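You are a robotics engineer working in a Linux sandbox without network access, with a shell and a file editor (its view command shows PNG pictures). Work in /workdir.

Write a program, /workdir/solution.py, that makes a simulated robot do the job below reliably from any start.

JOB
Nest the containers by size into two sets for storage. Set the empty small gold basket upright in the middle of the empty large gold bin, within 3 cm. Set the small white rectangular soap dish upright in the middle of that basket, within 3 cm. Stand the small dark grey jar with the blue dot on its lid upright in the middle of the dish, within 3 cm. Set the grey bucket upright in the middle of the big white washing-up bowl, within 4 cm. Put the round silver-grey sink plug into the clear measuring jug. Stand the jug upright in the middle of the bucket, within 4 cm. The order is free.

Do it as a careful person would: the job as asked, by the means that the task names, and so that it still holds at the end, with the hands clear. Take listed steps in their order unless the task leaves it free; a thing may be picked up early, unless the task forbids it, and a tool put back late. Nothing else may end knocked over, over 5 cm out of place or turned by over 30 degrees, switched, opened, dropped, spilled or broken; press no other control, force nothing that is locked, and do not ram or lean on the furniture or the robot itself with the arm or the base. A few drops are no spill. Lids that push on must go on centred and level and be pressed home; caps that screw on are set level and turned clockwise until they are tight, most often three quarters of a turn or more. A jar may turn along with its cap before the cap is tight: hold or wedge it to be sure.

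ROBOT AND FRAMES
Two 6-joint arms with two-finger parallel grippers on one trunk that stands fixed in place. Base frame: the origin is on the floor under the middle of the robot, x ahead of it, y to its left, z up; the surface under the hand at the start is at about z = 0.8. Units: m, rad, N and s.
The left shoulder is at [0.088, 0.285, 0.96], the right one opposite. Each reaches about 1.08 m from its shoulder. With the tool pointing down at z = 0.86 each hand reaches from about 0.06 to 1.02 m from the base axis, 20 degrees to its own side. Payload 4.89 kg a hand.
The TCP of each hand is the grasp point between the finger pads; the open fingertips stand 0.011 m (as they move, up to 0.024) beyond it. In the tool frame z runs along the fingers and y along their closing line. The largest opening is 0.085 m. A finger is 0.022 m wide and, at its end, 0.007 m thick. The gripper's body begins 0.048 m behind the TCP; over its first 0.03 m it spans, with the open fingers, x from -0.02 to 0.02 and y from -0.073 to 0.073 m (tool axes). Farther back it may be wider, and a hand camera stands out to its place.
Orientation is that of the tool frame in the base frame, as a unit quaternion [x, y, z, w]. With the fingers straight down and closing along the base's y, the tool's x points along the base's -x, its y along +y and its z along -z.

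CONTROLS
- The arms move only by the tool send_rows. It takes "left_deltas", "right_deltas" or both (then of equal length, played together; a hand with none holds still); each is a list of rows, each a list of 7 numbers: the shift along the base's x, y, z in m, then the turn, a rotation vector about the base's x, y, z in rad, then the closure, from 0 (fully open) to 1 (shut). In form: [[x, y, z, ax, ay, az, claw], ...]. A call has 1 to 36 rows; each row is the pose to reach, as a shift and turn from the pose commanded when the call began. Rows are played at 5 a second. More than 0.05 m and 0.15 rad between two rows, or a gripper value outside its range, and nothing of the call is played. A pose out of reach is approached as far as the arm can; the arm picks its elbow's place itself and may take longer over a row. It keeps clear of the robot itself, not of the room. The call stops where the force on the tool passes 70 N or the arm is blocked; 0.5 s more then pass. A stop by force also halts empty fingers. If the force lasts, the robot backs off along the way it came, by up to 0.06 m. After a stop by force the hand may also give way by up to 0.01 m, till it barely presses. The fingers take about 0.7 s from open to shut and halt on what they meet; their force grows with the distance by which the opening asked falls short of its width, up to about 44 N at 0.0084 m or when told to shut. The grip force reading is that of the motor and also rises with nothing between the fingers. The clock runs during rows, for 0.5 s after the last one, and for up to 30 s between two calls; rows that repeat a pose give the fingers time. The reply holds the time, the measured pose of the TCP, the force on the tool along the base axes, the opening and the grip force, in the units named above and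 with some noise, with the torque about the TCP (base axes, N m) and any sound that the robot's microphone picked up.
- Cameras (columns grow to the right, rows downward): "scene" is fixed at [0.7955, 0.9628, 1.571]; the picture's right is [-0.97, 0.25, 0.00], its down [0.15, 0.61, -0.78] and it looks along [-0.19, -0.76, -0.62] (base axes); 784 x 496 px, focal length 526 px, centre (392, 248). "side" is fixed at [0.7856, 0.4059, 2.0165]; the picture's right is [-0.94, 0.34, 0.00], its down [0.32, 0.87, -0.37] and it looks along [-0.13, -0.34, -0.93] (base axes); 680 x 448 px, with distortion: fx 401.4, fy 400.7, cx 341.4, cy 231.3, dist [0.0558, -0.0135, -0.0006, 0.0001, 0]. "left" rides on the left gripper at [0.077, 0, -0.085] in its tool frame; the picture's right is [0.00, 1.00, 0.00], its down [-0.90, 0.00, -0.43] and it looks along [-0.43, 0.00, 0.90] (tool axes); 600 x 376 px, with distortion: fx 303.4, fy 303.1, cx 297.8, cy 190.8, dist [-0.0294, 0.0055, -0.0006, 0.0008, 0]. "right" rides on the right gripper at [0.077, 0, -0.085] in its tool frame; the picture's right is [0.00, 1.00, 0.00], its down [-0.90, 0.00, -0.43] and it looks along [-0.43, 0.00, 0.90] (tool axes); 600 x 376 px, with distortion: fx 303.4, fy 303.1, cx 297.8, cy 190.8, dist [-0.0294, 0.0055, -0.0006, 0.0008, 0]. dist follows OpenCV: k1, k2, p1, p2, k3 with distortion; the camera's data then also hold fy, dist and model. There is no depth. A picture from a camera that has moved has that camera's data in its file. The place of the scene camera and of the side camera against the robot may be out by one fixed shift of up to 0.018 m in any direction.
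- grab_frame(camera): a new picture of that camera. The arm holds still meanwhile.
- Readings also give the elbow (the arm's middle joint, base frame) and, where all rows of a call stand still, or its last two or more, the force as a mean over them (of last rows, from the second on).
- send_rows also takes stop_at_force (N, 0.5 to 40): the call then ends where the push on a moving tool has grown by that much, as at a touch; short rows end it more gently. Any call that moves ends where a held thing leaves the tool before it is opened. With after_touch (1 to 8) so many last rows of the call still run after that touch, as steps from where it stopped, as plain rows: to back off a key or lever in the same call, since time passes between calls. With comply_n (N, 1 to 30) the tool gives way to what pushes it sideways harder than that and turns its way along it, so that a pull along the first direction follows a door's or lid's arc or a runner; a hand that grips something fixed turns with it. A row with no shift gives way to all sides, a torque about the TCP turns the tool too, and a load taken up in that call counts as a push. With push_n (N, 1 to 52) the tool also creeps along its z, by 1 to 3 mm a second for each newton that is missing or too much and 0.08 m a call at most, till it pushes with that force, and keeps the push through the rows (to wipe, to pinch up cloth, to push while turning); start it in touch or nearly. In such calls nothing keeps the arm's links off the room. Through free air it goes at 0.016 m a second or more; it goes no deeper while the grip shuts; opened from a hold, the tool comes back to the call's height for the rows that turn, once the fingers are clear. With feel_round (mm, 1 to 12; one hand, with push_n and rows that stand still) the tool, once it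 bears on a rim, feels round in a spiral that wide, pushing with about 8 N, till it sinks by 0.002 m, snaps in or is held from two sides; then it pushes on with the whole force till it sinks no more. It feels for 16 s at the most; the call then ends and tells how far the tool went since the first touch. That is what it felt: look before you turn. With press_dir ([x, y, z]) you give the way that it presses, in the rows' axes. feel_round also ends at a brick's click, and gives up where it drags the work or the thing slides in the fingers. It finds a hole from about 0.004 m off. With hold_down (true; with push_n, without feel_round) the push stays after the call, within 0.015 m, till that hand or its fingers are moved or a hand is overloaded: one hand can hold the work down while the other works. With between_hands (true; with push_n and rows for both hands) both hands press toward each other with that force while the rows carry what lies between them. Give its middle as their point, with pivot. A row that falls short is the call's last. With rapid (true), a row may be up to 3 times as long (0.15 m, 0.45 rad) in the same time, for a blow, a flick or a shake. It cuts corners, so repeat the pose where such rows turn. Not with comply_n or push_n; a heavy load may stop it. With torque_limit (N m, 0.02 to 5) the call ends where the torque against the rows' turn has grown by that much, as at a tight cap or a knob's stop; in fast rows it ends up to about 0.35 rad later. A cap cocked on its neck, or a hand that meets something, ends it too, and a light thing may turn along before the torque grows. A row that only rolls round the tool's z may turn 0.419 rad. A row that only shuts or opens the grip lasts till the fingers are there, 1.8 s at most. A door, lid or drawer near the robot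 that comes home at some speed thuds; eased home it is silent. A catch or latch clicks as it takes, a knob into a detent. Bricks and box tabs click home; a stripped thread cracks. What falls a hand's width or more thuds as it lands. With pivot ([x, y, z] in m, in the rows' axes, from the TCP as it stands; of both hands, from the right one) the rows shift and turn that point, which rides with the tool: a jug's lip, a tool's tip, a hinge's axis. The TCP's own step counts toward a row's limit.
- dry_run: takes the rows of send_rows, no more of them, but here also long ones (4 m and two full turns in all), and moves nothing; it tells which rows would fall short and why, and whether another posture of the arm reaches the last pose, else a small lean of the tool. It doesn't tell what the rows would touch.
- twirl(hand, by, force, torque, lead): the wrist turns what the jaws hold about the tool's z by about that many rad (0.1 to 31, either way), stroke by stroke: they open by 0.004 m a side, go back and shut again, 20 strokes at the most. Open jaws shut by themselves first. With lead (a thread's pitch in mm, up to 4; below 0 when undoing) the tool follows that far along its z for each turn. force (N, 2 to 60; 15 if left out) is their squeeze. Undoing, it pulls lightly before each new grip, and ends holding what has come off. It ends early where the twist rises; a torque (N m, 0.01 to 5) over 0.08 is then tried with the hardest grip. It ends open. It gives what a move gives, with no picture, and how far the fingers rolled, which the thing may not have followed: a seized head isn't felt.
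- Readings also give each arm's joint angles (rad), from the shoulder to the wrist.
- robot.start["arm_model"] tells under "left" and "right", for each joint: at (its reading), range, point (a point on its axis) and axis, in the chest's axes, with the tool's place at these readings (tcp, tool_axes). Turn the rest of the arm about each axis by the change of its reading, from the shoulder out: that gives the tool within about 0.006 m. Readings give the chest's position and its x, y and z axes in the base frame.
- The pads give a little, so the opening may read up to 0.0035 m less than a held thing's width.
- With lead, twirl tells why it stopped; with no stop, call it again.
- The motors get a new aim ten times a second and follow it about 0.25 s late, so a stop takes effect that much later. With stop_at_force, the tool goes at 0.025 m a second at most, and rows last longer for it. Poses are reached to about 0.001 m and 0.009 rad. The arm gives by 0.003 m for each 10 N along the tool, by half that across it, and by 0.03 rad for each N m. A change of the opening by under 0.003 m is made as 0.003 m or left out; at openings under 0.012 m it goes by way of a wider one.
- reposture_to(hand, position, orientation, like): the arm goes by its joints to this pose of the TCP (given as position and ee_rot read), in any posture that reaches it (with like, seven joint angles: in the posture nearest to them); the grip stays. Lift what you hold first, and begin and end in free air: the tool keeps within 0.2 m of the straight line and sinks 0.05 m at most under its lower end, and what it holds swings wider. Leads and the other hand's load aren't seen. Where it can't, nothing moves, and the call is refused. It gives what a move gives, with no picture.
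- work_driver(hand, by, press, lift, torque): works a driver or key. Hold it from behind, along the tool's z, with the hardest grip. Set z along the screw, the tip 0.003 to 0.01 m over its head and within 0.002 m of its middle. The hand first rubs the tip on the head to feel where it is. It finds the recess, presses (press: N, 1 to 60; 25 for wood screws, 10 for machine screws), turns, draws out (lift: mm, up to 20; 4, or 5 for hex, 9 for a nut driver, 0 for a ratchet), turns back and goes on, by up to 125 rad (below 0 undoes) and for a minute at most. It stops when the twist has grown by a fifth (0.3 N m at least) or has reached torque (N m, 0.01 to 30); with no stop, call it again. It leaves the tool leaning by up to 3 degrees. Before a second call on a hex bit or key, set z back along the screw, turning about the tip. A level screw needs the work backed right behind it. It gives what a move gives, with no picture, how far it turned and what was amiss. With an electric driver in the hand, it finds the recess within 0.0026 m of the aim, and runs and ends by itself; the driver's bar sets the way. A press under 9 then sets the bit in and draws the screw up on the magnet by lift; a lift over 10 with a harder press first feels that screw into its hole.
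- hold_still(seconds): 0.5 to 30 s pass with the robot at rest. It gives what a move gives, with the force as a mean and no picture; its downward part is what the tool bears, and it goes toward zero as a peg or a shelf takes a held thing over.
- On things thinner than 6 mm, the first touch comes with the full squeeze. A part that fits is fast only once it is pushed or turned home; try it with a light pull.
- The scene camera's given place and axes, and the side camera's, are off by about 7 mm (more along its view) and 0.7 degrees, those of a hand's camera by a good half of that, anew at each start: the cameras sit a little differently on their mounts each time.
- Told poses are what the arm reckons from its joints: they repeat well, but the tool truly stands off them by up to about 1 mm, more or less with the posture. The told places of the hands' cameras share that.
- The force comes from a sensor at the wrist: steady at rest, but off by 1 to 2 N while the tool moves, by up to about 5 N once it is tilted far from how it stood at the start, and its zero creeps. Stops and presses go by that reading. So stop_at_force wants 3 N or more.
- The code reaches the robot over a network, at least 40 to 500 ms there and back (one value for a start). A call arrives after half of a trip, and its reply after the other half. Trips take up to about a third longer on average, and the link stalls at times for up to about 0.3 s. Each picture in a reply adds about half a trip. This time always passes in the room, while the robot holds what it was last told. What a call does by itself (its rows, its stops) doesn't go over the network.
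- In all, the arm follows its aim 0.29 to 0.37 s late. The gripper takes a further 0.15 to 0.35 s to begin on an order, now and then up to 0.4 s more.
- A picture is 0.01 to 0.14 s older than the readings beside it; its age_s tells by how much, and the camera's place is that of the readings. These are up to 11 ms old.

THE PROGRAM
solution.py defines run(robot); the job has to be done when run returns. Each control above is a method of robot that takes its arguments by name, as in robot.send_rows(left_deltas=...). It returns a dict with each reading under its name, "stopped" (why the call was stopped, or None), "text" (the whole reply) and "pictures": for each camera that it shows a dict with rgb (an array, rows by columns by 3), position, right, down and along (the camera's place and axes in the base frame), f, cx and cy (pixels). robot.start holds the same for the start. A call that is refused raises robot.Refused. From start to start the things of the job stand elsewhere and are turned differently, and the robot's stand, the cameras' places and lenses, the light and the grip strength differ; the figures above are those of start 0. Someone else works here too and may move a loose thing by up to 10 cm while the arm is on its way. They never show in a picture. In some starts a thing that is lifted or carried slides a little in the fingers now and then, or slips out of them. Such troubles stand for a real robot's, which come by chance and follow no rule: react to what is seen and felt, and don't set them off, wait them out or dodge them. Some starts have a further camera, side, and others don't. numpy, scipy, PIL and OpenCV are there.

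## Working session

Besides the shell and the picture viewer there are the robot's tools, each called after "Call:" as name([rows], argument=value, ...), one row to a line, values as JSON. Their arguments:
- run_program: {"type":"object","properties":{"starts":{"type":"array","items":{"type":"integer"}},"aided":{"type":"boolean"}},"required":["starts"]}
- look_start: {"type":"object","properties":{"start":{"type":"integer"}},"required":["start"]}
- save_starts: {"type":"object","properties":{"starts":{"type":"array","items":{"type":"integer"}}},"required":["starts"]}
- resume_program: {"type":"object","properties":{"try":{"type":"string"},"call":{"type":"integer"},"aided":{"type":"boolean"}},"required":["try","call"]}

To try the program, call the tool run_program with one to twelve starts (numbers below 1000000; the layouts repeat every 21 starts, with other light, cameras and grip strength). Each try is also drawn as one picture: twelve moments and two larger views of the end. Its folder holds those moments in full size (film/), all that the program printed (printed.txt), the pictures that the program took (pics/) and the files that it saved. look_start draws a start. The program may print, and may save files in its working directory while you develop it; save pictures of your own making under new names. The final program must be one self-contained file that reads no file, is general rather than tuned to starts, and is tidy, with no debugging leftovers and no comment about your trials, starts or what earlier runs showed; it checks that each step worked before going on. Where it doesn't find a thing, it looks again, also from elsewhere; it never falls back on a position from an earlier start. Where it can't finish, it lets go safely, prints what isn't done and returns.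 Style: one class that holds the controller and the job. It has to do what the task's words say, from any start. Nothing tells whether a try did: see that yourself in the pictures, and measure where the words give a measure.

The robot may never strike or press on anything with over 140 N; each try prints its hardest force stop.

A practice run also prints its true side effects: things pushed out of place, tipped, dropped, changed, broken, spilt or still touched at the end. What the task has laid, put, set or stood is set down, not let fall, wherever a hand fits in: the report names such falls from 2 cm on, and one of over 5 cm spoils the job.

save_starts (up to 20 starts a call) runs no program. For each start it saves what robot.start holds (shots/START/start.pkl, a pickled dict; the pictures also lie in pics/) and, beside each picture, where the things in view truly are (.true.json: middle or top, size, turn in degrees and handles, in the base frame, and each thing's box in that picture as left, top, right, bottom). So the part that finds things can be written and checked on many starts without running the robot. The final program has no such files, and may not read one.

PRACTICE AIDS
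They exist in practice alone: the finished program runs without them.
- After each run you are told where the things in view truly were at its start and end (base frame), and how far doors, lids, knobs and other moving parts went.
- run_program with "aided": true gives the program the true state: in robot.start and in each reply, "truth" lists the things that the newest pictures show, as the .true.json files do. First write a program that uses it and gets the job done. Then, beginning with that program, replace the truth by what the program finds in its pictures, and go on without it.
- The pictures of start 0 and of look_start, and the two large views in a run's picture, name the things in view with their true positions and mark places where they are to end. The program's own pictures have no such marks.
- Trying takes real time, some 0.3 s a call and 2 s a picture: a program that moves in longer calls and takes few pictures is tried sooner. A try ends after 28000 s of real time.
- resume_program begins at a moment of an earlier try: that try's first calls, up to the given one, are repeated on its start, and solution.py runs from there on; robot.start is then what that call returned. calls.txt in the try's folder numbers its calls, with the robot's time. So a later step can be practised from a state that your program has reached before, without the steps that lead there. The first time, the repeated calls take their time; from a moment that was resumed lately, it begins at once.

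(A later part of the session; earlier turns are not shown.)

View /tmp/v/s.png

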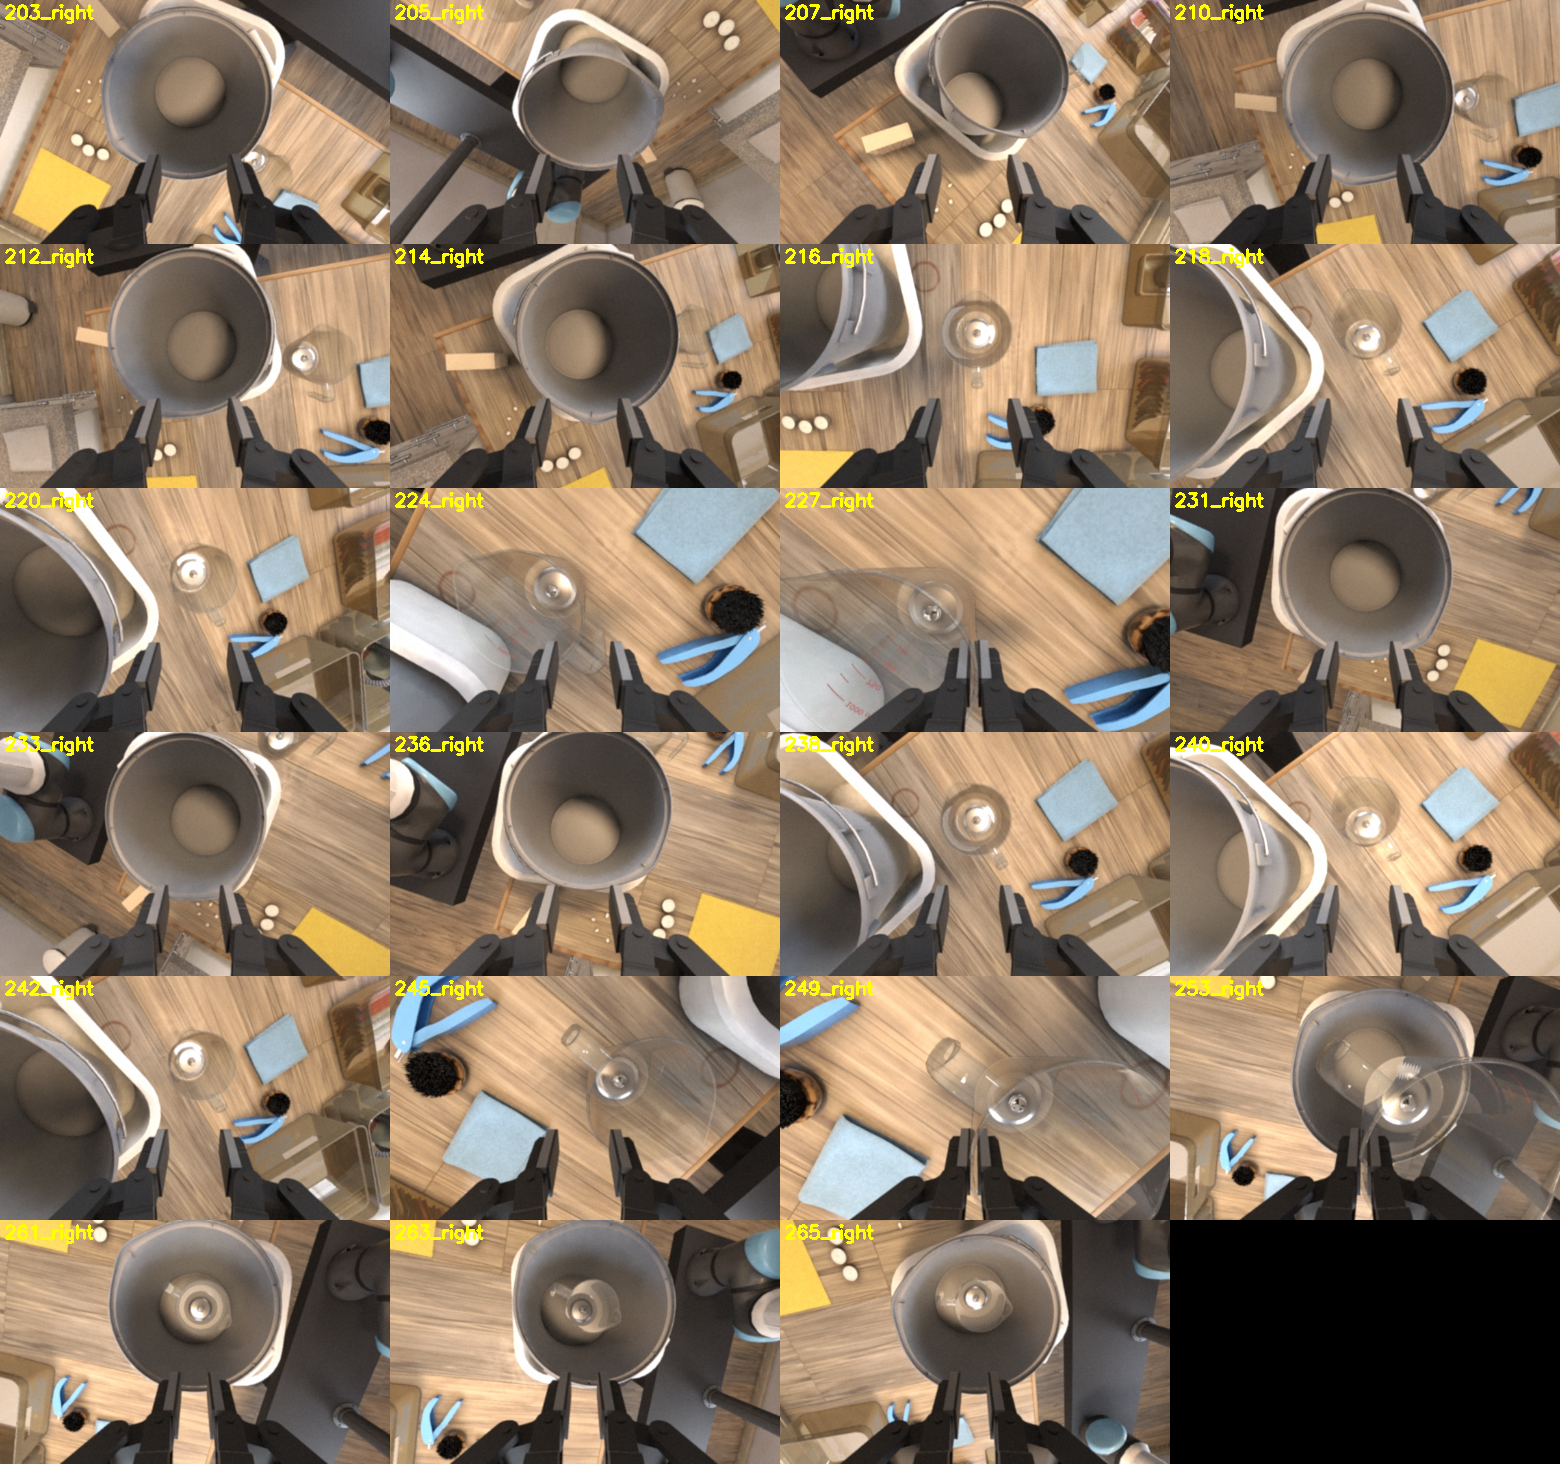

